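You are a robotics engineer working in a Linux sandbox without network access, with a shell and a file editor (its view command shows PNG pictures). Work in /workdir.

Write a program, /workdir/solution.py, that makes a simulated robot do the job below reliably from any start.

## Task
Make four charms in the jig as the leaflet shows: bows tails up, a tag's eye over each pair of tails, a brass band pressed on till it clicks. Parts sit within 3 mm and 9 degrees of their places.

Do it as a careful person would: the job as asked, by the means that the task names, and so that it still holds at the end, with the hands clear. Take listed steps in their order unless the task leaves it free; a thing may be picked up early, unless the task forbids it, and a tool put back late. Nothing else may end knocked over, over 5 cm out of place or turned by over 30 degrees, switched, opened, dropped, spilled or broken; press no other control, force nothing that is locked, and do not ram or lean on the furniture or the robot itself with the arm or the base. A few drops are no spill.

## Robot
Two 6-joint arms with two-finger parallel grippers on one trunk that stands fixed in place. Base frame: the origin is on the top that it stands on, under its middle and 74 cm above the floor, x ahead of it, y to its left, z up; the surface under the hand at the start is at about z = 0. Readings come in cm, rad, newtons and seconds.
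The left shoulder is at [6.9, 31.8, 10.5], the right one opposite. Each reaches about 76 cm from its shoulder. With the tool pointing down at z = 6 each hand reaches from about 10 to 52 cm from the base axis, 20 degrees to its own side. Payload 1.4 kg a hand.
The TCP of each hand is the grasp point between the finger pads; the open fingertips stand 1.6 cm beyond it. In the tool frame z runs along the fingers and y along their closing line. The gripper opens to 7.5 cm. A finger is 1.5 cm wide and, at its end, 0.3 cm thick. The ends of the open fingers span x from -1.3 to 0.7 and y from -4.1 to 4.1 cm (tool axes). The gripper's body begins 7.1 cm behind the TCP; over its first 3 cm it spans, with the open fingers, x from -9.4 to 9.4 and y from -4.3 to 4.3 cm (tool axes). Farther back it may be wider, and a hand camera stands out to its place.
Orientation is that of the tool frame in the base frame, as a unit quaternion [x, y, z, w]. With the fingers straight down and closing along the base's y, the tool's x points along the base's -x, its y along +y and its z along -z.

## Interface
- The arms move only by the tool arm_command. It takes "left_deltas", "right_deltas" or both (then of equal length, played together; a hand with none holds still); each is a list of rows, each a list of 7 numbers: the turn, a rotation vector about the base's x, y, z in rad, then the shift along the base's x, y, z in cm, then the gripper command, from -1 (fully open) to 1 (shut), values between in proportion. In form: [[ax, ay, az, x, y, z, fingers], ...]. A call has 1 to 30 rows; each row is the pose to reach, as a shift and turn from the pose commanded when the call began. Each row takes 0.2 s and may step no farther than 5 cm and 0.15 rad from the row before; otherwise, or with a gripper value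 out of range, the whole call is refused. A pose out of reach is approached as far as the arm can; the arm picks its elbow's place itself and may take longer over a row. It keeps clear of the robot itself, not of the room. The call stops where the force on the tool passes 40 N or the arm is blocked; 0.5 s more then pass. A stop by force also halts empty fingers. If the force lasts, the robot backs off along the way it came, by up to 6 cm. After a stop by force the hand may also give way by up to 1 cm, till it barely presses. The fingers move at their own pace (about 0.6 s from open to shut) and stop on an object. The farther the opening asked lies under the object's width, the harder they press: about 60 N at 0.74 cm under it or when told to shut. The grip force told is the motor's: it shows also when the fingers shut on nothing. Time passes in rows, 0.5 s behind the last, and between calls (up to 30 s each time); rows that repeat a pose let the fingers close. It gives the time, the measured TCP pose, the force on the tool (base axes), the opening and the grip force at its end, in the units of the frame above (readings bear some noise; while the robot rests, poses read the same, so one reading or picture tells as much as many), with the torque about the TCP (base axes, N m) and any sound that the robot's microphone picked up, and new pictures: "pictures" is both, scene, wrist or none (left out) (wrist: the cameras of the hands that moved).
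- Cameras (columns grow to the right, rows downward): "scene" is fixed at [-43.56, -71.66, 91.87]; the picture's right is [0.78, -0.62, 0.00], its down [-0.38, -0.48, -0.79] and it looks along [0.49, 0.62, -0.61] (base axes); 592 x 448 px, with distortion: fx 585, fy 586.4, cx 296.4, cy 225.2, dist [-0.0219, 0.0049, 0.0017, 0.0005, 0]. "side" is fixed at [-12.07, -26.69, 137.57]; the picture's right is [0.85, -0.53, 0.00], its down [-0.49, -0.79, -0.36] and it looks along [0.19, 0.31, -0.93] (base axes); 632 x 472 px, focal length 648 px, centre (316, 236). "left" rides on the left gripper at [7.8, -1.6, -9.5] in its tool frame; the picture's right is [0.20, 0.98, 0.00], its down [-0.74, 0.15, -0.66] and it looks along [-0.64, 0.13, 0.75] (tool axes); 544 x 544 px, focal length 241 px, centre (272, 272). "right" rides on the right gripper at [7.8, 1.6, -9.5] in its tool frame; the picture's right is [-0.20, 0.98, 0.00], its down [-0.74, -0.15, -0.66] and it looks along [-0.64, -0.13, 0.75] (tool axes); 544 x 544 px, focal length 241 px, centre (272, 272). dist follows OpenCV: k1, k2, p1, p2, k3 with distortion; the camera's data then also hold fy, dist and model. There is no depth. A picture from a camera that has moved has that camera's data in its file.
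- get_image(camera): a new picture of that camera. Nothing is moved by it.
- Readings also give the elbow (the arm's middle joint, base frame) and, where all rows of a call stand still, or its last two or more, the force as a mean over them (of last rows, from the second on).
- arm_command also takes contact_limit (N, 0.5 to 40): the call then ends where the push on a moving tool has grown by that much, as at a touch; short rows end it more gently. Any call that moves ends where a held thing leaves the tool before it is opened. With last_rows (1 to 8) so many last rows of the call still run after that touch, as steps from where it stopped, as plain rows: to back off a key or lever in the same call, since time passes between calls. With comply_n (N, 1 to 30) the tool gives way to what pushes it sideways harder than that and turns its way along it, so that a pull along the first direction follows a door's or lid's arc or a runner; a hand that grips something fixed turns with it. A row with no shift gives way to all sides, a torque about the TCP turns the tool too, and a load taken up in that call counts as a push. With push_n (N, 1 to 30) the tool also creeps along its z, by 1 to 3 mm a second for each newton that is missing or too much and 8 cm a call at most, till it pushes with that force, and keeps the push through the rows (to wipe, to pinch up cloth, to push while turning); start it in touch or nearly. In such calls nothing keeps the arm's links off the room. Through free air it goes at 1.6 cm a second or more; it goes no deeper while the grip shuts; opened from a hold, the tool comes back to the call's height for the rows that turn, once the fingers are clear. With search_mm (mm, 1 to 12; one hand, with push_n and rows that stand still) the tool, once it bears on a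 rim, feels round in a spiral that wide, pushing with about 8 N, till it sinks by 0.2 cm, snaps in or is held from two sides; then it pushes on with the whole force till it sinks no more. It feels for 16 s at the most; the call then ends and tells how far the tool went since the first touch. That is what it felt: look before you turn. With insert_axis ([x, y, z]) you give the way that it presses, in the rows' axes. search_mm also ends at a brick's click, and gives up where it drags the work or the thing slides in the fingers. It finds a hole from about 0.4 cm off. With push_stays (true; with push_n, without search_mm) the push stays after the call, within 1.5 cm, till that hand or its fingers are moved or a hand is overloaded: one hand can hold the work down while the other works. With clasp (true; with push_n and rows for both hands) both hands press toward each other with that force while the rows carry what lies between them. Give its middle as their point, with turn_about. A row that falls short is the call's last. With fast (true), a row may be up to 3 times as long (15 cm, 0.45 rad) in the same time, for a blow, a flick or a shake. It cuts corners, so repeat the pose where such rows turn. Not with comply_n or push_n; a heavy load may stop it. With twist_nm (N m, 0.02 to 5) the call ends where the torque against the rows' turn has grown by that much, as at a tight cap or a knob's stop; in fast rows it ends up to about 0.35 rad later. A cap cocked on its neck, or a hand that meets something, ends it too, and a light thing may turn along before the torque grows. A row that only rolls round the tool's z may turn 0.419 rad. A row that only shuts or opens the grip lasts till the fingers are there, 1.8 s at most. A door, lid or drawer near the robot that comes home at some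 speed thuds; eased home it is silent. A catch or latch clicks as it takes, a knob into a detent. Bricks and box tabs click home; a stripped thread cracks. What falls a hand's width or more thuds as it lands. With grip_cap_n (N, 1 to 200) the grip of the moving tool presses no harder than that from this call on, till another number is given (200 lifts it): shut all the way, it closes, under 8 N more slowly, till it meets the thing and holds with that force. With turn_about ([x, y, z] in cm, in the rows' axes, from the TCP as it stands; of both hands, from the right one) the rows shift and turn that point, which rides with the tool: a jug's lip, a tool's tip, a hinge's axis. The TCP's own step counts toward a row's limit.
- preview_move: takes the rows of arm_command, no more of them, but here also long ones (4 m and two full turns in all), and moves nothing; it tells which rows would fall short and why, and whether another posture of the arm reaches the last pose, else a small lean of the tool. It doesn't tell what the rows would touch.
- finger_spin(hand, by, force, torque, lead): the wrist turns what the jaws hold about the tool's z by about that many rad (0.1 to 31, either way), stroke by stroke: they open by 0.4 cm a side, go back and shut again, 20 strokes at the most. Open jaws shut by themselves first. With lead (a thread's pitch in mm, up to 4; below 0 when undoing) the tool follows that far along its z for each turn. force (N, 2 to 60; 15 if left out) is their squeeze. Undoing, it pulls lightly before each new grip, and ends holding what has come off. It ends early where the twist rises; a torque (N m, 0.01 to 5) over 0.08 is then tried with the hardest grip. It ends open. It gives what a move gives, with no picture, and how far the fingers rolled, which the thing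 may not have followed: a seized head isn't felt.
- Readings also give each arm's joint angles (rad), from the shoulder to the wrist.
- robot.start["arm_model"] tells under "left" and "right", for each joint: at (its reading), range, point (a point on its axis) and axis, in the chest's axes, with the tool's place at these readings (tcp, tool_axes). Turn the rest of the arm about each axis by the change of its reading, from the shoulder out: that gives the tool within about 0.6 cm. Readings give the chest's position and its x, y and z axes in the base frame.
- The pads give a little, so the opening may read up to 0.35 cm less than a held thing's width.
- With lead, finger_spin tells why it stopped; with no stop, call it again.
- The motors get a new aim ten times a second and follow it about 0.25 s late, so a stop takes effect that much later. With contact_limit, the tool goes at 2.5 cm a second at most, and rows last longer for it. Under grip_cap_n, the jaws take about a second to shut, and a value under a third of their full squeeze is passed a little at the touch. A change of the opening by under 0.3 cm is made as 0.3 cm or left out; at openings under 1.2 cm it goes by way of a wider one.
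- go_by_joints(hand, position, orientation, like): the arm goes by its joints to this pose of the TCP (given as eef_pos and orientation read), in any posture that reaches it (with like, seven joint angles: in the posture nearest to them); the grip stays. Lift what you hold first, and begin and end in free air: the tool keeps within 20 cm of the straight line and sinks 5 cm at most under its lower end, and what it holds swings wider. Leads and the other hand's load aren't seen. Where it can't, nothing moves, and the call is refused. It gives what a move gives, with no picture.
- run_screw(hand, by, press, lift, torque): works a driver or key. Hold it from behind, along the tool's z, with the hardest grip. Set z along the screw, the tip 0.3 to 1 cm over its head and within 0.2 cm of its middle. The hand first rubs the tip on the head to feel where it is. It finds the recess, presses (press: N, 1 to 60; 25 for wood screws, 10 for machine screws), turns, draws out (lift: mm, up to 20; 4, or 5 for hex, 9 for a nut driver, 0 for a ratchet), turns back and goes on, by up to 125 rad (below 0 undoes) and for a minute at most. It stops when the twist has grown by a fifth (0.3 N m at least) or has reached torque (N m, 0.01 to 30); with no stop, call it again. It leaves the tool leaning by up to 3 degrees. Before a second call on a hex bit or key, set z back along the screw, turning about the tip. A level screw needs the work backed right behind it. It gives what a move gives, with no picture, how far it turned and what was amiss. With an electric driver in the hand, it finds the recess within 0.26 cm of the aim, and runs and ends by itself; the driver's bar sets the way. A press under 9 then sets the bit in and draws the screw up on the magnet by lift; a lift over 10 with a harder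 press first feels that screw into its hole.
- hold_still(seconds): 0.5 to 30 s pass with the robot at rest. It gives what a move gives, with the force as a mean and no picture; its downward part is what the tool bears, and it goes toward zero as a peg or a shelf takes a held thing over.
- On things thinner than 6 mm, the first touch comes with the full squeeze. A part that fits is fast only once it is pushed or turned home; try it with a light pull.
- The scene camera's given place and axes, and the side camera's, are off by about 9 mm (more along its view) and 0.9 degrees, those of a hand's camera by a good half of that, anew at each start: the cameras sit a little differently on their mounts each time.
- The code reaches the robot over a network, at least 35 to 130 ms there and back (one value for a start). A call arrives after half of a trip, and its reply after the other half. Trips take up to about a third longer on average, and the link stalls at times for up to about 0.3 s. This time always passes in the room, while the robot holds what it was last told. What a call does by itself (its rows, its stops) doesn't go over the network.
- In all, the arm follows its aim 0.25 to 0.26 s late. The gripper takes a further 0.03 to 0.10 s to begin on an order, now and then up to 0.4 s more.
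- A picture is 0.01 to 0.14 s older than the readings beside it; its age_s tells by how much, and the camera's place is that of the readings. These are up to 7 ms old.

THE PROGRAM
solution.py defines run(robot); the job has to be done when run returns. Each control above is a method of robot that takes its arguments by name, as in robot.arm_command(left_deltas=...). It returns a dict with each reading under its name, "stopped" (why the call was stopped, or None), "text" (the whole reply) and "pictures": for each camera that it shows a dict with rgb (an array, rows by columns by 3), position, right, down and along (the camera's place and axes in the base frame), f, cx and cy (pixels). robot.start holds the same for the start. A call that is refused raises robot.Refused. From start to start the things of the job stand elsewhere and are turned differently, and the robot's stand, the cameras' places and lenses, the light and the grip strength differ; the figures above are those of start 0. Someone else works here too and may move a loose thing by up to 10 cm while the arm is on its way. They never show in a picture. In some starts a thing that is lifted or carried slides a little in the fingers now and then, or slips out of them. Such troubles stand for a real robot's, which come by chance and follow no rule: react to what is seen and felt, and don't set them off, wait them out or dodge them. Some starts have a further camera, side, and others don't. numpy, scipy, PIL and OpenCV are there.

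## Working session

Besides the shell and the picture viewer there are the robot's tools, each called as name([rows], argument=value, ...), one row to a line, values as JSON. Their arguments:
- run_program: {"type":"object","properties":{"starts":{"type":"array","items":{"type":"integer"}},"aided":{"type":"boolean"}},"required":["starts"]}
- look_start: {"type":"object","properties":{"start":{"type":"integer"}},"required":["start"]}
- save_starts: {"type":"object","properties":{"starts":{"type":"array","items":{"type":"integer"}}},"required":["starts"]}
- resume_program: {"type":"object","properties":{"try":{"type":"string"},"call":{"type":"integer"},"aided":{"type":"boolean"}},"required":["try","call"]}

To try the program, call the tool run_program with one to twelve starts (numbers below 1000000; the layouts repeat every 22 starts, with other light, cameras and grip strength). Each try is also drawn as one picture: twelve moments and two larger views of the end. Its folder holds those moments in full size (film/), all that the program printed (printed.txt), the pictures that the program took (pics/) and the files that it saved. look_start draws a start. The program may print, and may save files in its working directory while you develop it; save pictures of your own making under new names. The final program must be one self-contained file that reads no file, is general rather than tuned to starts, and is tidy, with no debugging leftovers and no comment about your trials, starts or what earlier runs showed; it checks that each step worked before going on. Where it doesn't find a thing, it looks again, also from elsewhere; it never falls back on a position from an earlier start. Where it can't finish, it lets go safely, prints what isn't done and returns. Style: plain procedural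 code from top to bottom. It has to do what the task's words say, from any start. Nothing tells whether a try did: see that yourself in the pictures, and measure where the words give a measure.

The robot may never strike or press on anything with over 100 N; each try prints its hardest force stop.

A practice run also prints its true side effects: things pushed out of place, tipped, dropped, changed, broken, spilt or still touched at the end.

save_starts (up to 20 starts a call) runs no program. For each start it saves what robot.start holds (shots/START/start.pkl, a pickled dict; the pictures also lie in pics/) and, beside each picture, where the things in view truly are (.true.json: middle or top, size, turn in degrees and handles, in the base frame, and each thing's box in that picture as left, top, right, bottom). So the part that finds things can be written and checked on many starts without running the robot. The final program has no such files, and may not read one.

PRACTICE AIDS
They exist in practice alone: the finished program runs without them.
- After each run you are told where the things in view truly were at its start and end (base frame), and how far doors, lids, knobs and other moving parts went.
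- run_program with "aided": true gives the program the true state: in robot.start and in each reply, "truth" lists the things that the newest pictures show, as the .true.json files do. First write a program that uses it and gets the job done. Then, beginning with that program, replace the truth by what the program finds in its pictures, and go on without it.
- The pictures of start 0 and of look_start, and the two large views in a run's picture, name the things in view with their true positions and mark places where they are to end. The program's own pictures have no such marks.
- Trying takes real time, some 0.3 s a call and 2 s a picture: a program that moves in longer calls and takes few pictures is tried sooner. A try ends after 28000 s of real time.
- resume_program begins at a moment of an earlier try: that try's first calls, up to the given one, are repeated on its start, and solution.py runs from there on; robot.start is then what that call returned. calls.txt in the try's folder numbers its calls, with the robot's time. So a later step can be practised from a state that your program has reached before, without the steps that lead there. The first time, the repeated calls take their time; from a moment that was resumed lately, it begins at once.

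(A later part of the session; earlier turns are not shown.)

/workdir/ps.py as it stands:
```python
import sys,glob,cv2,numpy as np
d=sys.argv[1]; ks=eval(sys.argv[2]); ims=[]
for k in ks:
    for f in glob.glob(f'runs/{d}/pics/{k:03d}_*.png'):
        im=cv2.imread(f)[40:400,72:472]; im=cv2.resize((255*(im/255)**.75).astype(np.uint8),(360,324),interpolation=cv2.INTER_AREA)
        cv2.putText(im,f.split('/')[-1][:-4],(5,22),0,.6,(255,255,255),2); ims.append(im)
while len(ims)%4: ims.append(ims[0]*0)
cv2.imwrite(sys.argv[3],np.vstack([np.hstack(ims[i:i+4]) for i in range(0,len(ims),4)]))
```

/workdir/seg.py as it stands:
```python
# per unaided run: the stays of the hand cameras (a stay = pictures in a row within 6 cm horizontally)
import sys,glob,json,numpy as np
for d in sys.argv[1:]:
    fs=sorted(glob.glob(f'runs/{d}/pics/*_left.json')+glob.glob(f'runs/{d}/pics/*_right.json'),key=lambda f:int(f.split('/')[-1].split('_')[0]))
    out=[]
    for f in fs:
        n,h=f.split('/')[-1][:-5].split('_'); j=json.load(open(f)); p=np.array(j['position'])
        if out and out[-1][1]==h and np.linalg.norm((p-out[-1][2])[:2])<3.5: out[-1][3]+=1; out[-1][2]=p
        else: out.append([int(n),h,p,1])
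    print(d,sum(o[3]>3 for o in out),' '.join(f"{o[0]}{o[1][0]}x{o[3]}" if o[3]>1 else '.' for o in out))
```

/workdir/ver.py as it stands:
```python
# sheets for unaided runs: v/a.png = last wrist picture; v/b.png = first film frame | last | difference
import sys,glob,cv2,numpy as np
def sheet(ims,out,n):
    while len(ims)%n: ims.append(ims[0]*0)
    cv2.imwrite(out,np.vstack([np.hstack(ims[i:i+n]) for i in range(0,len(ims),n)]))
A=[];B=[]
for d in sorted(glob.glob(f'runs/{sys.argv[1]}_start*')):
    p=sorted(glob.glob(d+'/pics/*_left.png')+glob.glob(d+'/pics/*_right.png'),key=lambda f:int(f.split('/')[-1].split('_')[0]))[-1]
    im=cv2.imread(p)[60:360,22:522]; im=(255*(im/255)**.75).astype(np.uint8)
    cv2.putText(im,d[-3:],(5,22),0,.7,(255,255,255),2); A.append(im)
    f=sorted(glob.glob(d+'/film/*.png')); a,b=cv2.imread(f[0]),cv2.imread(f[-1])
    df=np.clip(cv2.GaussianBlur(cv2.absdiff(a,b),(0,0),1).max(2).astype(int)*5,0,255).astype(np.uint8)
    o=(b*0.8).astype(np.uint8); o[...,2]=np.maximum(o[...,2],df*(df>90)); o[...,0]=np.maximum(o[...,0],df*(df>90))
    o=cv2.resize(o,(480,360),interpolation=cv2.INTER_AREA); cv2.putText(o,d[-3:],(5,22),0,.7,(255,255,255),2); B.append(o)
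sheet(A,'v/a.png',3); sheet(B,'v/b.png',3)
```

```bash
cd /workdir; cat runs/039_*/printed.txt | head; python3 ver.py 039 | tail -15 | cut -c1-200; python3 seg.py $(cd runs; ls -d 039_*) | cut -c1-16 | tr '\n' ';'; echo; python3 seg.py 039_start190 039_start193 039_start187 039_start183| sed 's/\. //g' | cut -c1-520; grep -n -i "stop" runs/039_start190/calls.txt | head
```

```text
039_start182 24 ;039_start183 24 ;039_start184 24 ;039_start185 24 ;039_start186 24 ;039_start187 26 ;039_start188 26 ;039_start189 27 ;039_start190 27 ;039_start191 24 ;039_start192 26 ;039_start193 27 ;
039_start190 27 10rx2 13lx2 16lx7 25lx8 36lx7 47rx2 50rx2 52rx2 55rx2 59lx2 62lx2 64lx2 67lx2 74lx7 83lx15 100lx7 109lx11 121lx11 134lx10 152lx7 160lx11 172lx7 180lx9 190lx7 198lx11 210lx7 218lx11 229lx10 240lx13 254lx7 262lx11 273lx7 281lx10 298lx8 307lx10 325rx7 332rx11
039_start193 27 11rx2 14lx2 17lx7 26lx7 34lx8 44lx11 57lx8 67lx13 83lx9 94lx12 114lx7 122lx11 135lx7 143lx11 155lx7 163lx11 175lx8 184lx12 199rx8 207rx16 225rx7 232rx12 247lx5 254rx2 256rx2 258rx2 260rx2 263lx2 266lx2 268lx2 270lx2 272lx9 282lx10 298lx9 308lx11 331rx7 338rx10
039_start187 26 10rx2 13rx9 24rx6 31rx7 40rx12 54rx8 64rx11 77rx7 86rx10 106rx7 114rx12 128rx8 137rx10 149rx8 158rx19 179rx7 186rx14 202rx8 211rx13 225rx9 234rx15 250rx8 259rx14 281rx7 289rx12 308rx10 319rx11
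039_start183 24 10rx2 13lx8 23lx11 37rx9 48rx12 63rx7 72rx9 95lx7 104lx11 116lx8 125lx16 143lx7 151lx14 168rx9 178rx11 190rx8 199rx11 211rx7 219rx13 233rx7 241rx12 264rx9 274rx9 294rx8 303rx9
```

View /workdir/v/a.png

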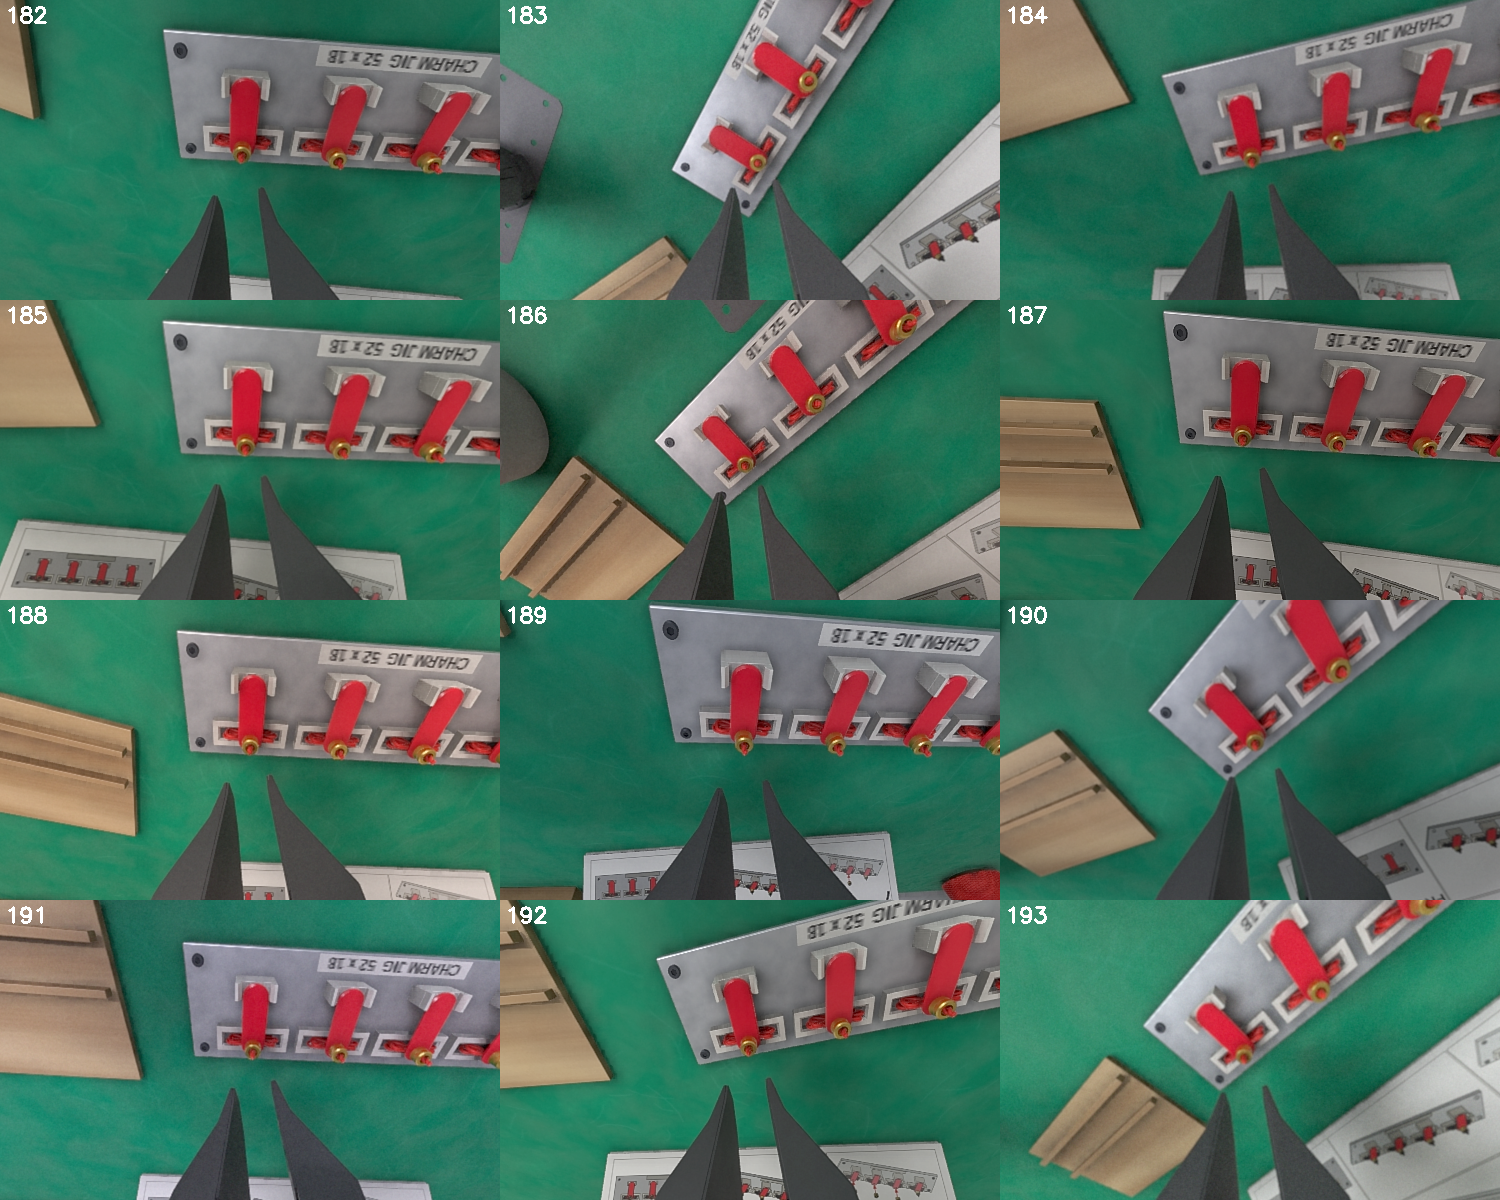

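```bash
cd /workdir && sed -n 24,44p runs/039_start190/calls.txt | tr '\n' ';'; echo; ls runs/039_start190/pics | grep png | sed -n 30,50p | tr '\n' ' '; python3 ps.py 039_start190 "[36,38,39,40,41,42,43,44,45,74,80,83]" v/a.png; python3 ps.py 039_start193 "[247,249,250,251,252,272,278,280]" v/b.png; grep -c . runs/039_start190/calls.txt; grep -v "arm_command" runs/039_start190/calls.txt | head
```

```text
24 43.7 s arm_command;25 44.9 s arm_command;26 46.0 s arm_command;27 47.0 s arm_command;28 50.1 s go_by_joints;29 51.5 s arm_command;30 53.2 s arm_command;31 54.0 s arm_command;32 54.8 s arm_command;33 56.0 s arm_command;34 57.3 s arm_command;35 58.5 s arm_command;36 60.6 s arm_command;37 61.4 s go_by_joints;38 65.4 s arm_command;39 66.6 s arm_command;40 68.6 s arm_command;41 69.8 s arm_command;42 72.0 s arm_command;43 73.1 s arm_command;44 75.1 s arm_command;
032_left.png 033_left.png 036_left.png 037_left.png 039_left.png 040_left.png 041_left.png 042_left.png 043_left.png 047_right.png 049_right.png 050_right.png 051_right.png 052_right.png 054_right.png 055_right.png 056_right.png 059_left.png 060_left.png 062_left.png 063_left.png 309
28 50.1 s go_by_joints
37 61.4 s go_by_joints
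```

View /workdir/v/a.png

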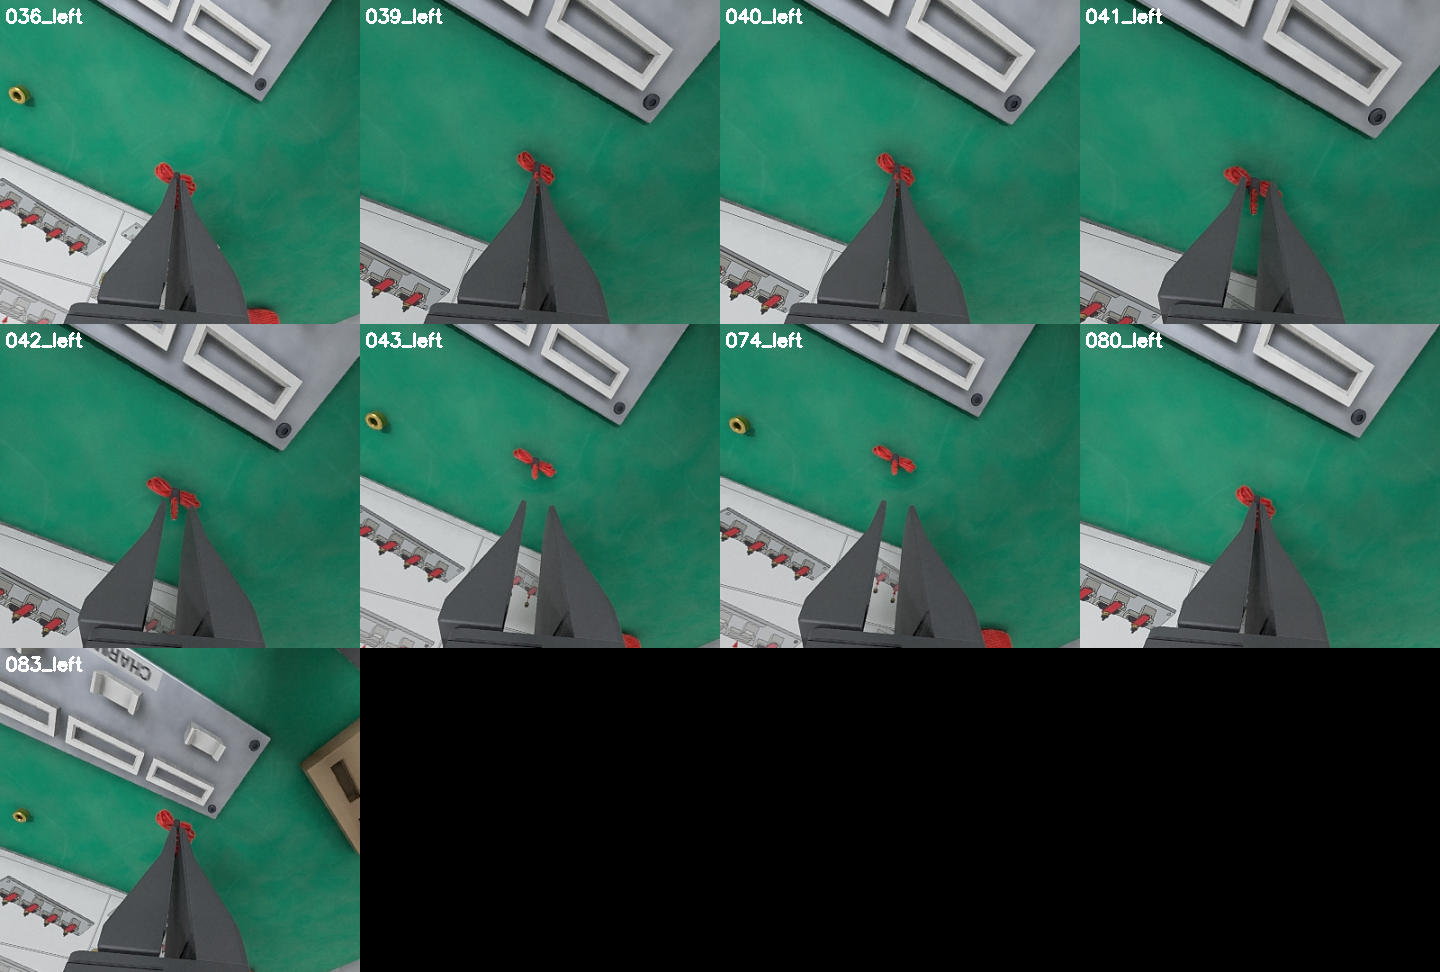

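```bash
cd /workdir && cmp solution.py old/solution_037_final.py && echo same && wc -l solution.py && ls runs | tail -15 && sed -n 20,45p runs/039_start190/calls.txt | cut -c1-260
```

```text
same
1851 solution.py
037_start180
037_start181
038_start170
039_start182
039_start183
039_start184
039_start185
039_start186
039_start187
039_start188
039_start189
039_start190
039_start191
039_start192
039_start193
20 39.8 s arm_command
21 41.0 s arm_command
22 41.9 s arm_command
23 42.9 s arm_command
24 43.7 s arm_command
25 44.9 s arm_command
26 46.0 s arm_command
27 47.0 s arm_command
28 50.1 s go_by_joints
29 51.5 s arm_command
30 53.2 s arm_command
31 54.0 s arm_command
32 54.8 s arm_command
33 56.0 s arm_command
34 57.3 s arm_command
35 58.5 s arm_command
36 60.6 s arm_command
37 61.4 s go_by_joints
38 65.4 s arm_command
39 66.6 s arm_command
40 68.6 s arm_command
41 69.8 s arm_command
42 72.0 s arm_command
43 73.1 s arm_command
44 75.1 s arm_command
45 76.3 s arm_command
```

```bash
cd /workdir && cat ps.py | head -40; ls runs/039_start190 runs/039_start190/pics | head -80
```

```text
import sys,glob,cv2,numpy as np
d=sys.argv[1]; ks=eval(sys.argv[2]); ims=[]
for k in ks:
    for f in glob.glob(f'runs/{d}/pics/{k:03d}_*.png'):
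        im=cv2.imread(f)[40:400,72:472]; im=cv2.resize((255*(im/255)**.75).astype(np.uint8),(360,324),interpolation=cv2.INTER_AREA)
        cv2.putText(im,f.split('/')[-1][:-4],(5,22),0,.6,(255,255,255),2); ims.append(im)
while len(ims)%4: ims.append(ims[0]*0)
cv2.imwrite(sys.argv[3],np.vstack([np.hstack(ims[i:i+4]) for i in range(0,len(ims),4)]))
runs/039_start190:
calls.txt
film
film.png
pics
printed.txt
solution.py

runs/039_start190/pics:
000_left.json
000_left.png
000_right.json
000_right.png
000_scene.json
000_scene.png
000_side.json
000_side.png
002_left.json
002_left.png
002_right.json
002_right.png
003_left.json
003_left.png
003_right.json
003_right.png
004_right.json
004_right.png
006_left.json
006_left.png
006_right.json
006_right.png
007_left.json
007_left.png
010_right.json
010_right.png
011_right.json
011_right.png
013_left.json
013_left.png
015_left.json
015_left.png
016_left.json
016_left.png
018_left.json
018_left.png
019_left.json
019_left.png
020_left.json
020_left.png
021_left.json
021_left.png
022_left.json
022_left.png
024_left.json
024_left.png
025_left.json
025_left.png
026_left.json
026_left.png
027_left.json
027_left.png
029_left.json
029_left.png
030_left.json
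030_left.png
031_left.json
031_left.png
032_left.json
032_left.png
033_left.json
033_left.png
036_left.json
036_left.png
037_left.json
037_left.png
039_left.json
039_left.png
040_left.json
040_left.png
041_left.json
```

```bash
cd /workdir && python3 ps.py 039_start190 "[22,24,25,26,27,29,30,31,32,33,36,37]" v/a.png; cat src/f_job.py | head -330
```

```text
# ---------------------------------------------------------------- fine moves

def newest_view(hand):
    return view_of(hand, world['reply']['pictures'][hand])


def look(hand, name=None):
    """Learns from the hand's newest picture; gives the fixtures that it shows, and the named part if it does."""
    view = newest_view(hand)
    near = [fixture for fixture in FIXTURES if norm((pose_of(fixture) - tool_pose(hand))[:2, 3]) < 30]
    seen = [fixture for fixture in near if align(view, fixture, search=(0.7, 1.4))]
    return seen + ([name] if name and align(view, name, (6, 3, 2), 0.45) else [])


def move(hand, goal, step=2.0):
    """Goes straight to a pose nearby, making up for the joints' known errors and their friction."""
    arm = arms[hand]
    change = joints(hand, goal) - joints(hand, tool_pose(hand))
    lag = 0.4 * (joints(hand, arm['aim']) - arm['q']) + 0.0045 * np.tanh(change / 0.008)
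    q = np.clip(arm['q'] + change + lag, LIMITS[:, 0] + 0.005, LIMITS[:, 1] - 0.005)
    play({hand: line_path(hand, forward(hand, q), step)}, pictures='wrist')


def miss_of(hand, goal):
    return ((tool_pose(hand) - goal) @ shift(z=TIP))[:3, 3]


def servo(hand, goal_of, name, tolerance, tries):
    """Moves and looks until the tool is at a goal that the pictures refine; gives the things last seen."""
    for _ in range(tries):
        move(hand, goal_of())
        seen = look(hand, name)
        miss = miss_of(hand, goal_of())
        trace('miss', miss, arms[hand]['force'], seen)
        if norm(miss[:2]) < tolerance and abs(miss[2]) < 1.5 * tolerance:
            break
    require(norm(miss[:2]) < 1.2, 'the hand does not get where it is sent')
    return seen


def set_fingers(hand, gap, **options):
    arms[hand]['grip'] = grip_for(gap)
    play({hand: [arms[hand]['aim']] * 2}, pictures='wrist', **options)


def rise(hand):
    """Draws the hand up; shut fingers let go if what they hold does not come along."""
    start = tool_pose(hand)
    move(hand, shift(z=2.2) @ start, 0.8)
    if arms[hand]['grip'] > 0.9 and (tool_pose(hand) - start)[2, 3] < 0.8:
        trace('CAUGHT', (tool_pose(hand) - start)[2, 3])
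        set_fingers(hand, arms[hand]['gap'] + 1.0)
    move(hand, above(hand, start))


# ---------------------------------------------------------------- parts that have strayed

def close_views(spot):
    """Pictures of a spot from several sides, each with the camera's pose as it was known then."""
    views = []
    for hand in sorted(HANDS, key=lambda hand: norm(spot - base_of(hand))):
        x, y, _ = spot - base_of(hand)
        swing, radius = np.arctan2(y, x), np.hypot(x, y)
        for aside, ahead in ((-10, 1), (-4, 5), (4, -1), (10, 3)) if len(views) < 3 else ():
            park(other(hand))
            arms[hand]['grip'] = grip_for(0.8)
            stands = [polar(hand, swing + aside / radius, np.clip(radius + ahead, 18, 33) - back, 10.5 + back / 2)
                      for back in (0, 4, 8)]
            if any(clearance(hand, q, 1.0) > 1 and travel(hand, forward(hand, q), pictures='wrist') for q in stands):
                look(hand)
                views.append(dict(newest_view(hand), camera=camera_pose(newest_view(hand))))
    return views


def find_stray(pose):
    """Takes a close look at something red near this pose, and notes it if it is a bow or a tag."""
    for name in loose_parts('bow') + loose_parts('tag'):
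        if 'home' not in things[name] and apart(pose_of(name), pose) < 4.5:
            del things[name]
    spot = np.array([*pose[:2, 3], floor_at(pose[:3, 3]) / 2 + 0.6])
    windows, centre = red_windows(close_views(spot), spot)
    if len(windows) > 1:
        fits = {kind: fit_stray(kind, windows, centre) for kind in ('bow', 'tag')}
        kind = max(fits, key=lambda kind: fits[kind][0])
        score, pose, level = fits[kind]
        if score > 0.4:
            name = add_part(kind, pose, doubt=-8 * score, lying=not level or pose[2, 2] < 0.8, perched=perched(centre))
            rest_part(name, pose, 0.1 if perched(centre) else 0.4, 0.003 if level else 0.02)


def search_again(swings, rings):
    views = look_round(swings, rings)
    take_stock(views)
    for pose, count in sightings(views, 'red'):
        if count > 1:
            find_stray(pose)


# ---------------------------------------------------------------- taking a part

SQUEEZE = {'bow': 15, 'tag': 200, 'band': 200}


def find_again(hand, name):
    """Checks, from above a part, that it is there or has been moved nearby, and learns its exact place."""
    thing, kind, view, seen = things[name], things[name]['kind'], newest_view(hand), look(hand)
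    if kind == 'band' and 'home' not in thing:
        return find_band_again(view, name)
    if 'home' in thing:
        require(thing['home'][0] in seen, f"the {thing['home'][0]} is not where it was")
        follow_home(name)
    if 'home' in thing or thing['perched'] or (kind == 'tag' and thing['lying']):
        found = (align(view, name, (6, 3, 2), 0.45, search=(0.4,) * (kind == 'tag'))
                 or shows_part(view, kind, pose_of(name)))
    else:
        found = align(view, name, (8, 4, 2), 0.5, search=(0.4, 0.8, 1.2))
    if found and kind == 'tag' and not ('home' in thing or thing['lying'] or eye_ahead(view, thing['pose'])):
        rest_part(name, thing['pose'] @ turn('z', np.pi), 0.15)
    return found


def find_band_again(view, name):
    """Finds a band where it was, or else the nearest one that is not known to be another."""
    thing = things[name]
    known = [pose_of(part) for part in loose_parts('band')]
    unclaimed = [(apart(pose, thing['pose']), pose) for pose, _ in blobs(view, 'brass')
                 if min(apart(pose, P) for P in known) >= min(apart(pose, thing['pose']), 2.0)]
    distance, pose = min(unclaimed, key=lambda found: found[0], default=(np.inf, None))
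    if distance > 2.5 and align(view, name, (6, 3, 2), 0.6, search=(0.4,)):
        return True
    if distance < 12:
        rest_part(name, pose)
        align(view, name, (6, 3, 2), 0.45)
    return distance < 12


def still_there(hand, name):
    """Whether a part whose edges did not match is yet in its place; a band that has shifted a little is followed."""
    thing, view = things[name], newest_view(hand)
    if thing['kind'] != 'band':
        return shows_part(view, thing['kind'], pose_of(name))
    rest_part(name, thing['pose'])
    return (align(view, name, (6, 3, 2), 0.6, search=(0.4,))
            or any(apart(pose, thing['pose']) < 0.6 for pose, _ in blobs(view, 'brass')))


def holding(hand, name):
    width, gap = things[name]['width'], arms[hand]['gap']
    return 0.08 < gap < width + 0.6 if things[name]['lying'] else width - 0.32 < gap < width + 0.2


def confirm(hand, name):
    """Finds a part again from above it, or else forgets its place."""
    kind, there = things[name]['kind'], find_again(hand, name)
    if not there and ('home' not in things[name] or things[name]['doubt'] >= 3):
        world['empty'].append(things.pop(name)['pose'])
    require(there, f'the {kind} is not where it was')


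def approach(plan):
    """Brings the open fingers to just over a part; False if the way or a close look calls for another plan."""
    name, hand, G = plan['name'], plan['hand'], plan['take']
    thing, kind, planned = things[name], things[name]['kind'], pose_of(name)
    plan['at'] = planned @ G
    thing['width'] = width_in(name, G)
    park(other(hand))
    arms[hand]['grip'] = grip_for(thing['width'] + 1.0)
    onward = joints(hand, above(hand, plan['target'] @ plan['put']))
    if not (travel(hand, above(hand, planned @ G), pictures='wrist') and route(hand, onward)):
        trace('NOWAY', name)
        arms[hand]['failed'].append(joints(hand, plan['at']))
        return False
    confirm(hand, name)
    q = joints(hand, pose_of(name) @ G)
    if (apart(planned, pose_of(name)) > 2.5 or norm(to_vector(inv(planned) @ pose_of(name))[:3]) > 0.35
            or spare_of(hand, q).min() < 0.01 or clearance(hand, q, thing['width'] + 1.0, [name]) < -0.1):
        return False
    for height, tolerance, tries in ((4.0, 0.5, 1), (1.8, 0.2, 3)):
        seen = servo(hand, lambda: shift(z=height) @ pose_of(name) @ G, name, tolerance, tries)
        there = name in seen or still_there(hand, name)
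        fallen = (there and kind == 'band' and height > 2 and not thing['lying']
                  and not looks_upright(newest_view(hand), name))
        if fallen or not there:
            trace('LYING' if fallen else 'GONE', name)
            thing['lying'] |= fallen
            move(hand, above(hand, pose_of(name) @ G))
            confirm(hand, name)
            return False
    return True


def reach_deeper(plan):
    """Grasps again at a band that the fingers have missed: a picture tells its direction better than its distance."""
    name, hand = plan['name'], plan['hand']
    set_fingers(hand, things[name]['width'] + 1.0)
    require(still_there(hand, name), 'the fingers missed the band')
    ray = (pose_of(name) - camera_pose(newest_view(hand)))[:3, 3]
    deeper = shift(*ray * 0.8 / norm(ray)) @ pose_of(name)
    for _ in range(2):
        move(hand, deeper @ plan['take'])
    set_fingers(hand, 0)
    if holding(hand, name):
        things[name]['pose'] = deeper


def pick(plan):
    """Takes up the part that the fingers are over."""
    name, hand, G = plan['name'], plan['hand'], plan['take']
    kind = things[name]['kind']
    servo(hand, lambda: pose_of(name) @ G, name, 0.12, 4)
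    if kind == 'tag' and 'home' not in things[name]:
        move(hand, shift(z=-0.25) @ pose_of(name) @ G)
    set_fingers(hand, 0, grip_cap_n=SQUEEZE[kind])
    if kind == 'band' and not holding(hand, name):
        trace('DEEPER', name)
        reach_deeper(plan)
    require(holding(hand, name), f'the fingers missed the {kind}')
    look(hand)
    off = to_vector(inv(tool_pose(hand)) @ pose_of(name) @ G)
    trace('closed', name, arms[hand]['gap'], off)
    gripped = to_pose(off * [0, 1, kind == 'bow', 1, 0, 1]) @ inv(plan['put'])
    set_thing(name, gripped, (0.01, 0.01, 0.01, 0.1, 0.1, 0.1), hand)
    if 'home' in things[name]:
        loosen(things[name].pop('home')[0])
    rise(hand)
    require(holding(hand, name), f'the {kind} slipped')
    plan['at'] = plan['target'] @ plan['put']


# ---------------------------------------------------------------- placing a part

ENTRY = {'bow': 0.9, 'tag': 2.2, 'band': 1.9}       # height over its seat at which a part meets the jig or the tails
DESCENT = {'bow': (0.6, 0.3, 0), 'tag': (1.95, 1.6, 1.0, 0.4, 0), 'band': (1.6, 1.1, 0.3)}
# For each try at a seat: the shift along the tool's x and y, and the turn in degrees.
TRIES = {'bow': ((0, 0, 0), (0.07, 0, 0), (-0.07, 0, 0), (0, 0, 5), (0, 0, -5), (0.14, 0, 0), (0, 0, 0)),
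         'tag': ((0, 0, 0), (0, 0, 0), (0.15, 0, 0), (-0.15, 0, 0), (0, 0.15, 0), (0, -0.15, 0)),
         'band': ((0, 0, 0), (0.2, 0, 0), (-0.2, 0, 0), (0, 0.15, 0), (0, -0.15, 0), (0.35, 0, 0), (-0.35, 0, 0))}


def set_down(plan):
    """Puts the held part on the table."""
    name, hand = plan['name'], plan['hand']
    goal = plan['target'] @ plan['put']
    fingertips = apply(goal, [(-0.6, 0, TIP), (0.6, 0, TIP)])[:, 2].min()
    goal = shift(z=-min((plan['target'] - plan['place'])[2, 3], fingertips)) @ goal
    require(travel(hand, above(hand, goal), pictures='wrist'), 'no way leads to a free place')
    require(holding(hand, name), f"the {things[name]['kind']} slipped")
    servo(hand, lambda: shift(z=1.2) @ goal, None, 0.25, 2)
    servo(hand, lambda: shift(z=-0.1) @ goal, None, 0.2, 2)
    set_fingers(hand, things[name]['width'] + 1.0)
    rest_part(name, plan['place'], 0.5)
    things[name].update(lying=False, perched=False, tried=goal[:3, 1])
    rise(hand)
    if plan.get('tumbles') and things[name]['kind'] != 'band':
        find_stray(shift(*apply(plan['place'], SKINS[things[name]['kind']].mean(0))))


def track(hand, name):
    """Follows a held tag, which pivots between the pads if it is pushed."""
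    if things[name]['kind'] == 'tag':
        set_thing(name, things[name]['pose'], (0.02, 0.1, 0.01, 0.1, 0.05, 0.05), hand)
        align(newest_view(hand), name)
        trace('track', things[name]['pose'][:3, 3], things[name]['pose'][2, 0])


def insert(plan):
    """Lowers the held part into its seat, unless it slips out; where it is stopped, tries again a little aside."""
    name, hand, station, G = plan['name'], plan['hand'], plan['station'], plan['put']
    kind = things[name]['kind']
    spin = turn('z', yaw_of(inv(seat_of(kind, station)) @ plan['target']))
    key = (EYE_X if kind == 'tag' else 0, 0, 0)

    def goal(height, change=EYE):
        seat = seat_of(kind, station) @ change @ spin
        T = seat @ turn('z', -yaw_of(G @ things[name]['pose'])) @ G
        return shift(*(apply(seat @ shift(z=height), key) - apply(T @ things[name]['pose'], key))) @ T

    def slope():
        return (G @ things[name]['pose'])[2, 0]

    require(travel(hand, above(hand, goal(0)), pictures='wrist'), 'no way leads to the jig')
    look(hand)
    for count, (*aside, angle) in enumerate(TRIES[kind]):
        change = shift(*(spin @ G)[:2, :2] @ aside) @ turn('z', angle * DEG)
        if not holding(hand, name):
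            return
        track(hand, name)
        level = inv(things[name]['pose'])
        if (abs(slope()) > 0.06
                and strain(hand, plan['target'] @ level, things[name]['width'] + 0.8, parts_at(station)) < np.inf):
            G = level
        require(abs(slope()) < 0.3, f'the {kind} has turned in the fingers')
        seen = servo(hand, lambda: goal(ENTRY[kind] + 1.2, change), None, 0.25, 2)
        require('jig' in seen, 'the jig is not to be seen')
        track(hand, name)
        if kind == 'bow' and abs(G[1, 1]) > 0.6:
            things[name]['pose'] = held_bow(newest_view(hand), things[name]['pose'])
        servo(hand, lambda: goal(ENTRY[kind] + 0.3, change), None, 0.08, 6)
        if not holding(hand, name):
            return
        before = slope()
        for height in DESCENT[kind]:
            wanted = change if kind == 'bow' or height > ENTRY[kind] - 0.5 else EYE
            move(hand, goal(height, wanted), 0.4)
            look(hand)
            track(hand, name)
            short = miss_of(hand, goal(height))
            trace('down', name, height, short, arms[hand]['force'])
            leeway = 0.55 if height else 0.45 + 0.05 * count * (kind == 'bow')
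            if short[2] > leeway or (slope() - before > 0.12 and height > 0.9):
                trace('BLOCKED', name, height, short, round(before, 2), round(slope(), 2))
                move(hand, goal(ENTRY[kind] + 0.8, change), 0.8)
                break
        else:
            return
    raise RuntimeError(f'the {kind} does not go in')


def press(hand):
    """Pushes the held band down, a little harder each time, until it clicks."""
    arm = arms[hand]
    for _ in range(28):
        if world['clicked'] or world['reply']['stopped'] or arm['force'][2] > 34:
            break
        step = 0.5 if arm['force'][2] < 27 else 0.25
        play({hand: line_path(hand, shift(z=-step) @ arm['aim'], step / 2)}, may_stop=True)
        trace('press', arm['force'], arm['read'][:3, 3], world['clicked'])
    trace('pressed', arm['force'][2], world['clicked'])
```

View /workdir/v/a.png

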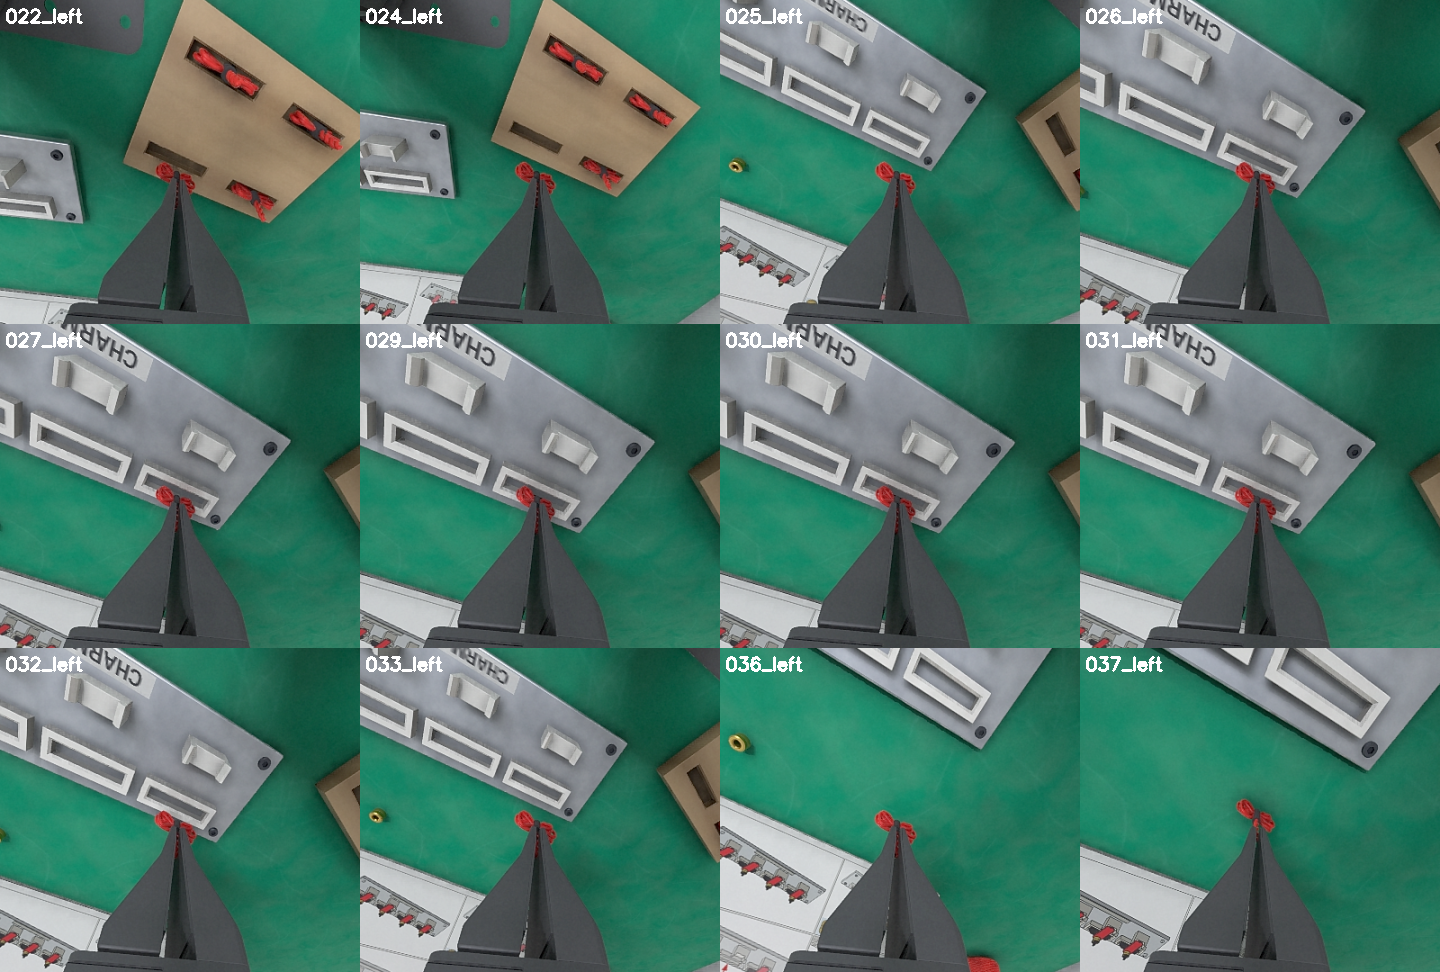

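```bash
cd /workdir && sed -n 330,620p src/f_job.py; cat x_first.py; cat mk.py | head -60
```

```text
    trace('pressed', arm['force'][2], world['clicked'])
    play({hand: line_path(hand, shift(z=-0.3) @ arm['read'], 1.0)})


def grip_again(plan):
    """Takes hold of a band that sits on the tails and has not clicked, a little higher up."""
    hand, spin = plan['hand'], turn('z', yaw_of(inv(pose_of('jig')) @ plan['target']))
    for height, tolerance in ((4.0, 0.5), (2.2, 0.15), (0.35, 0.15)):
        servo(hand, lambda: shift(z=height) @ seat_of('band', plan['station']) @ spin @ plan['put'], None, tolerance, 3)
    set_fingers(hand, 0)


def leave_seated(plan):
    """Lets a part go, draws back and checks that the pictures show it in its seat."""
    name, hand, station = plan['name'], plan['hand'], plan['station']
    thing, kind = things[name], things[name]['kind']
    set_fingers(hand, thing['width'] + 0.9)
    thing.update(home=('jig', seat_in_jig(kind, station)), doubt=0.0)
    follow_home(name)
    seen = look(hand, name)
    rise(hand)
    seen += look(hand, name)
    view = newest_view(hand)
    matched = name in seen or (kind == 'tag' and align(view, name, (8, 4, 2), 0.5, search=(0.4, 0.8)))
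    trace('result', name, name in seen, matched, to_vector(inv(seat_of(kind, station)) @ pose_of(name)))
    askew = kind != 'band' and matched and norm((seat_of(kind, station) - pose_of(name))[:3, 3]) > 0.4
    shown = shows_part(view, kind, pose_of(name) if askew else seat_of(kind, station))
    if not (world['clicked'] or (shown and (matched or kind != 'tag'))):
        del things[name]
        raise RuntimeError(f'the {kind} did not reach its seat')
    if askew:
        del thing['home']
        raise RuntimeError(f'the {kind} sits askew')
    thing['station'] = station


def seat_part(plan):
    """Puts the held part in its seat, and presses a band home; gives what is left undone, or None."""
    name, hand = plan['name'], plan['hand']
    world['clicked'] = False
    insert(plan)
    if things[name]['kind'] != 'band':
        return leave_seated(plan)
    for attempt in range(3):
        if attempt:
            trace('SILENT')
            grip_again(plan)
        if holding(hand, name):
            press(hand)
        leave_seated(plan)
        if world['clicked']:
            return None
    return 'the band did not click'


# ---------------------------------------------------------------- the job

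KINDS = ('bow', 'tag', 'band')
ORDER = [(kind, 0) for kind in KINDS] + [(kind, station) for kind in KINDS for station in (1, 2, 3)]


def choose(kind, station):
    """A plan for the next move: straight to the seat if one of the parts allows it, else to the table."""
    for name in things:
        if 'home' in things[name]:
            follow_home(name)
    names = sorted(loose_parts(kind), key=lambda name: things[name]['doubt'])
    seats = spins_of(kind, seat_of(kind, station))
    choices = {name: takings(name, pose_of(name), ways_for(name)) for name in names}
    plans = [plan_transfer(name, choices[name], seats, station) for name in names if not things[name]['lying']]
    best = min(filter(None, plans), key=lambda plan: plan['cost'] + things[plan['name']]['doubt'], default=None)
    limit = things[best['name']]['doubt'] - 4 if best else np.inf
    names.sort(key=lambda name: things[name]['doubt'] + norm((pose_of(name) - seats[0])[:2, 3]) / 30)
    for name in names:
        if things[name]['doubt'] < limit:
            plan = plan_set_down(name, choices[name], station)
            if not plan and kind != 'band' and things[name]['lying']:
                plan = plan_lay_down(name, takings(name, pose_of(name), pinches(name)))
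            if plan:
                return plan
    return best


def band_in_the_way():
    """A plan to move a band that lies on or against the jig to the open table, or None."""
    for name in loose_parts('band'):
        if room_from('jig', pose_of(name)) < 1.5 and things[name]['doubt'] < 4.5:
            plan = plan_set_down(name, takings(name, pose_of(name), ways_for(name)), 1)
            if plan:
                return plan
    return None


def free_hands(station):
    """After trouble: lifts the hands, and puts down what they still hold."""
    for hand in HANDS:
        name = held_by(hand)
        if name and not holding(hand, name):
            del things[name]
            name = None
        if not name and arms[hand]['grip'] > 0.9:
            set_fingers(hand, arms[hand]['gap'] + 1.0)
        if tool_pose(hand)[2, 3] < 8.5:
            rise(hand)
        if name:
            choices = [(0, hand, *[inv(things[name]['pose'])] * 2)]
            plan = plan_set_down(name, choices, station) or plan_lay_down(name, choices)
            require(plan, 'there is no free place on the table')
            set_down(plan)


def fit_part(kind, station):
    """Brings a part of that kind to its seat; gives what went wrong, or None."""
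    troubles = []
    searched = True
    for _ in range(20):
        plan = None
        try:
            if not searched:
                free_hands(station)
                search_again(*ROUNDS[2 - len(troubles) % 2])
                searched = True
            plan = (kind != 'band' and band_in_the_way()) or choose(kind, station)
            require(plan, f'no {kind} within reach was found')
            trace('plan', plan['name'], plan['station'], plan['hand'], plan['cost'], plan['take'][:3, 2], plan['target'][:3, 3])
            if not approach(plan):
                trace('REPLAN', plan['name'])
                things[plan['name']]['doubt'] += 0.3
                continue
            pick(plan)
            if plan['station'] is not None:
                return seat_part(plan)
            trace('RELAY', plan['name'])
            set_down(plan)
        except Exception as trouble:
            trace('TROUBLE', kind, station, trouble)
            troubles.append(str(trouble))
            searched = False
            if plan and plan['name'] in things:
                things[plan['name']]['doubt'] += 3
                if len(troubles) > 1:
                    arms[plan['hand']]['failed'].append(joints(plan['hand'], plan['at']))
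            if len(troubles) > 5:
                break
    return troubles[-1] if troubles else f'no {kind} could be taken'


def make_charms(todo):
    """Does the steps in their order and strikes them off; a charm that lacks a part is left as it is."""
    for kind, station in ORDER:
        if not any(step[1] == station for step in todo[:todo.index((kind, station))]):
            trouble = fit_part(kind, station)
            if trouble:
                print(f'Charm {station + 1} has no {kind}: {trouble}.')
                free_hands(station)
            else:
                todo.remove((kind, station))


def let_go(hand):
    """Lowers the held part until it is just over what lies below, or touches, and opens the fingers."""
    name = held_by(hand)
    points = np.vstack([apply(pose_of(name), SKINS[things[name]['kind']]), apply(tool_pose(hand), (0, 0, TIP))])
    drop = max(min(point[2] - floor_at(point, 0.5) for point in points) - 0.3, 0.1)
    play({hand: line_path(hand, shift(z=-drop) @ arms[hand]['aim'], 0.5)}, may_stop=True, contact_limit=10)
    set_fingers(hand, arms[hand]['gap'] + 1.0)
    del things[name]


def withdraw():
    """Leaves both hands empty, lifted and drawn back."""
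    for hand in HANDS:
        if held_by(hand):
            let_go(hand)
        if tool_pose(hand)[2, 3] < 8.5:
            rise(hand)
    for hand in HANDS:
        park(hand)


def run(robot):
    begin(robot)
    todo = list(ORDER)
    try:
        survey()
        make_charms(todo)
    except Exception as trouble:
        print(f'Stopped: {trouble}.')
    try:
        withdraw()
    except Exception as trouble:
        print(f'The arms were not drawn back: {trouble}.')
    if todo:
        print('Not done: ' + ', '.join(f'the {kind} of charm {station + 1}' for kind, station in todo) + '.')

ORDER = ORDER[:1]
# builds solution.py: python3 mk.py [extra.py] [try call]   (try call: embeds that moment's state for resume_program)
import sys,glob,pickle,base64
a=sys.argv[1:]; extra=open(a.pop(0)).read() if a and a[0].endswith('.py') else ''
s=''.join(open(f).read() for f in sorted(glob.glob('src/*.py')))
s+='''

_tf = open('trace.txt', 'w')
np.set_printoptions(precision=3, suppress=True, linewidth=200)
def trace(*a):
    print(world.get('n'), *a, file=_tf, flush=True)
    if a[0].isupper(): print(world.get('n'), *a)
'''+extra
if a:
    st=pickle.load(open(f'runs/{a[0]}/states.pkl','rb'))[int(a[1])]
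    s+=f'''
def begin(robot):
    import pickle, base64
    t, a, w = pickle.loads(base64.b64decode({base64.b64encode(st)!r}))
    things.update(t); arms.update(a); world.update(w, robot=robot); take_readings(robot.start)
    for x in arms.values(): x.update(aim=x['read'], stopped=True)
def survey(): pass
'''
s+=open('dev.py').read()
compile(s,'solution.py','exec'); open('solution.py','w').write(s)
```

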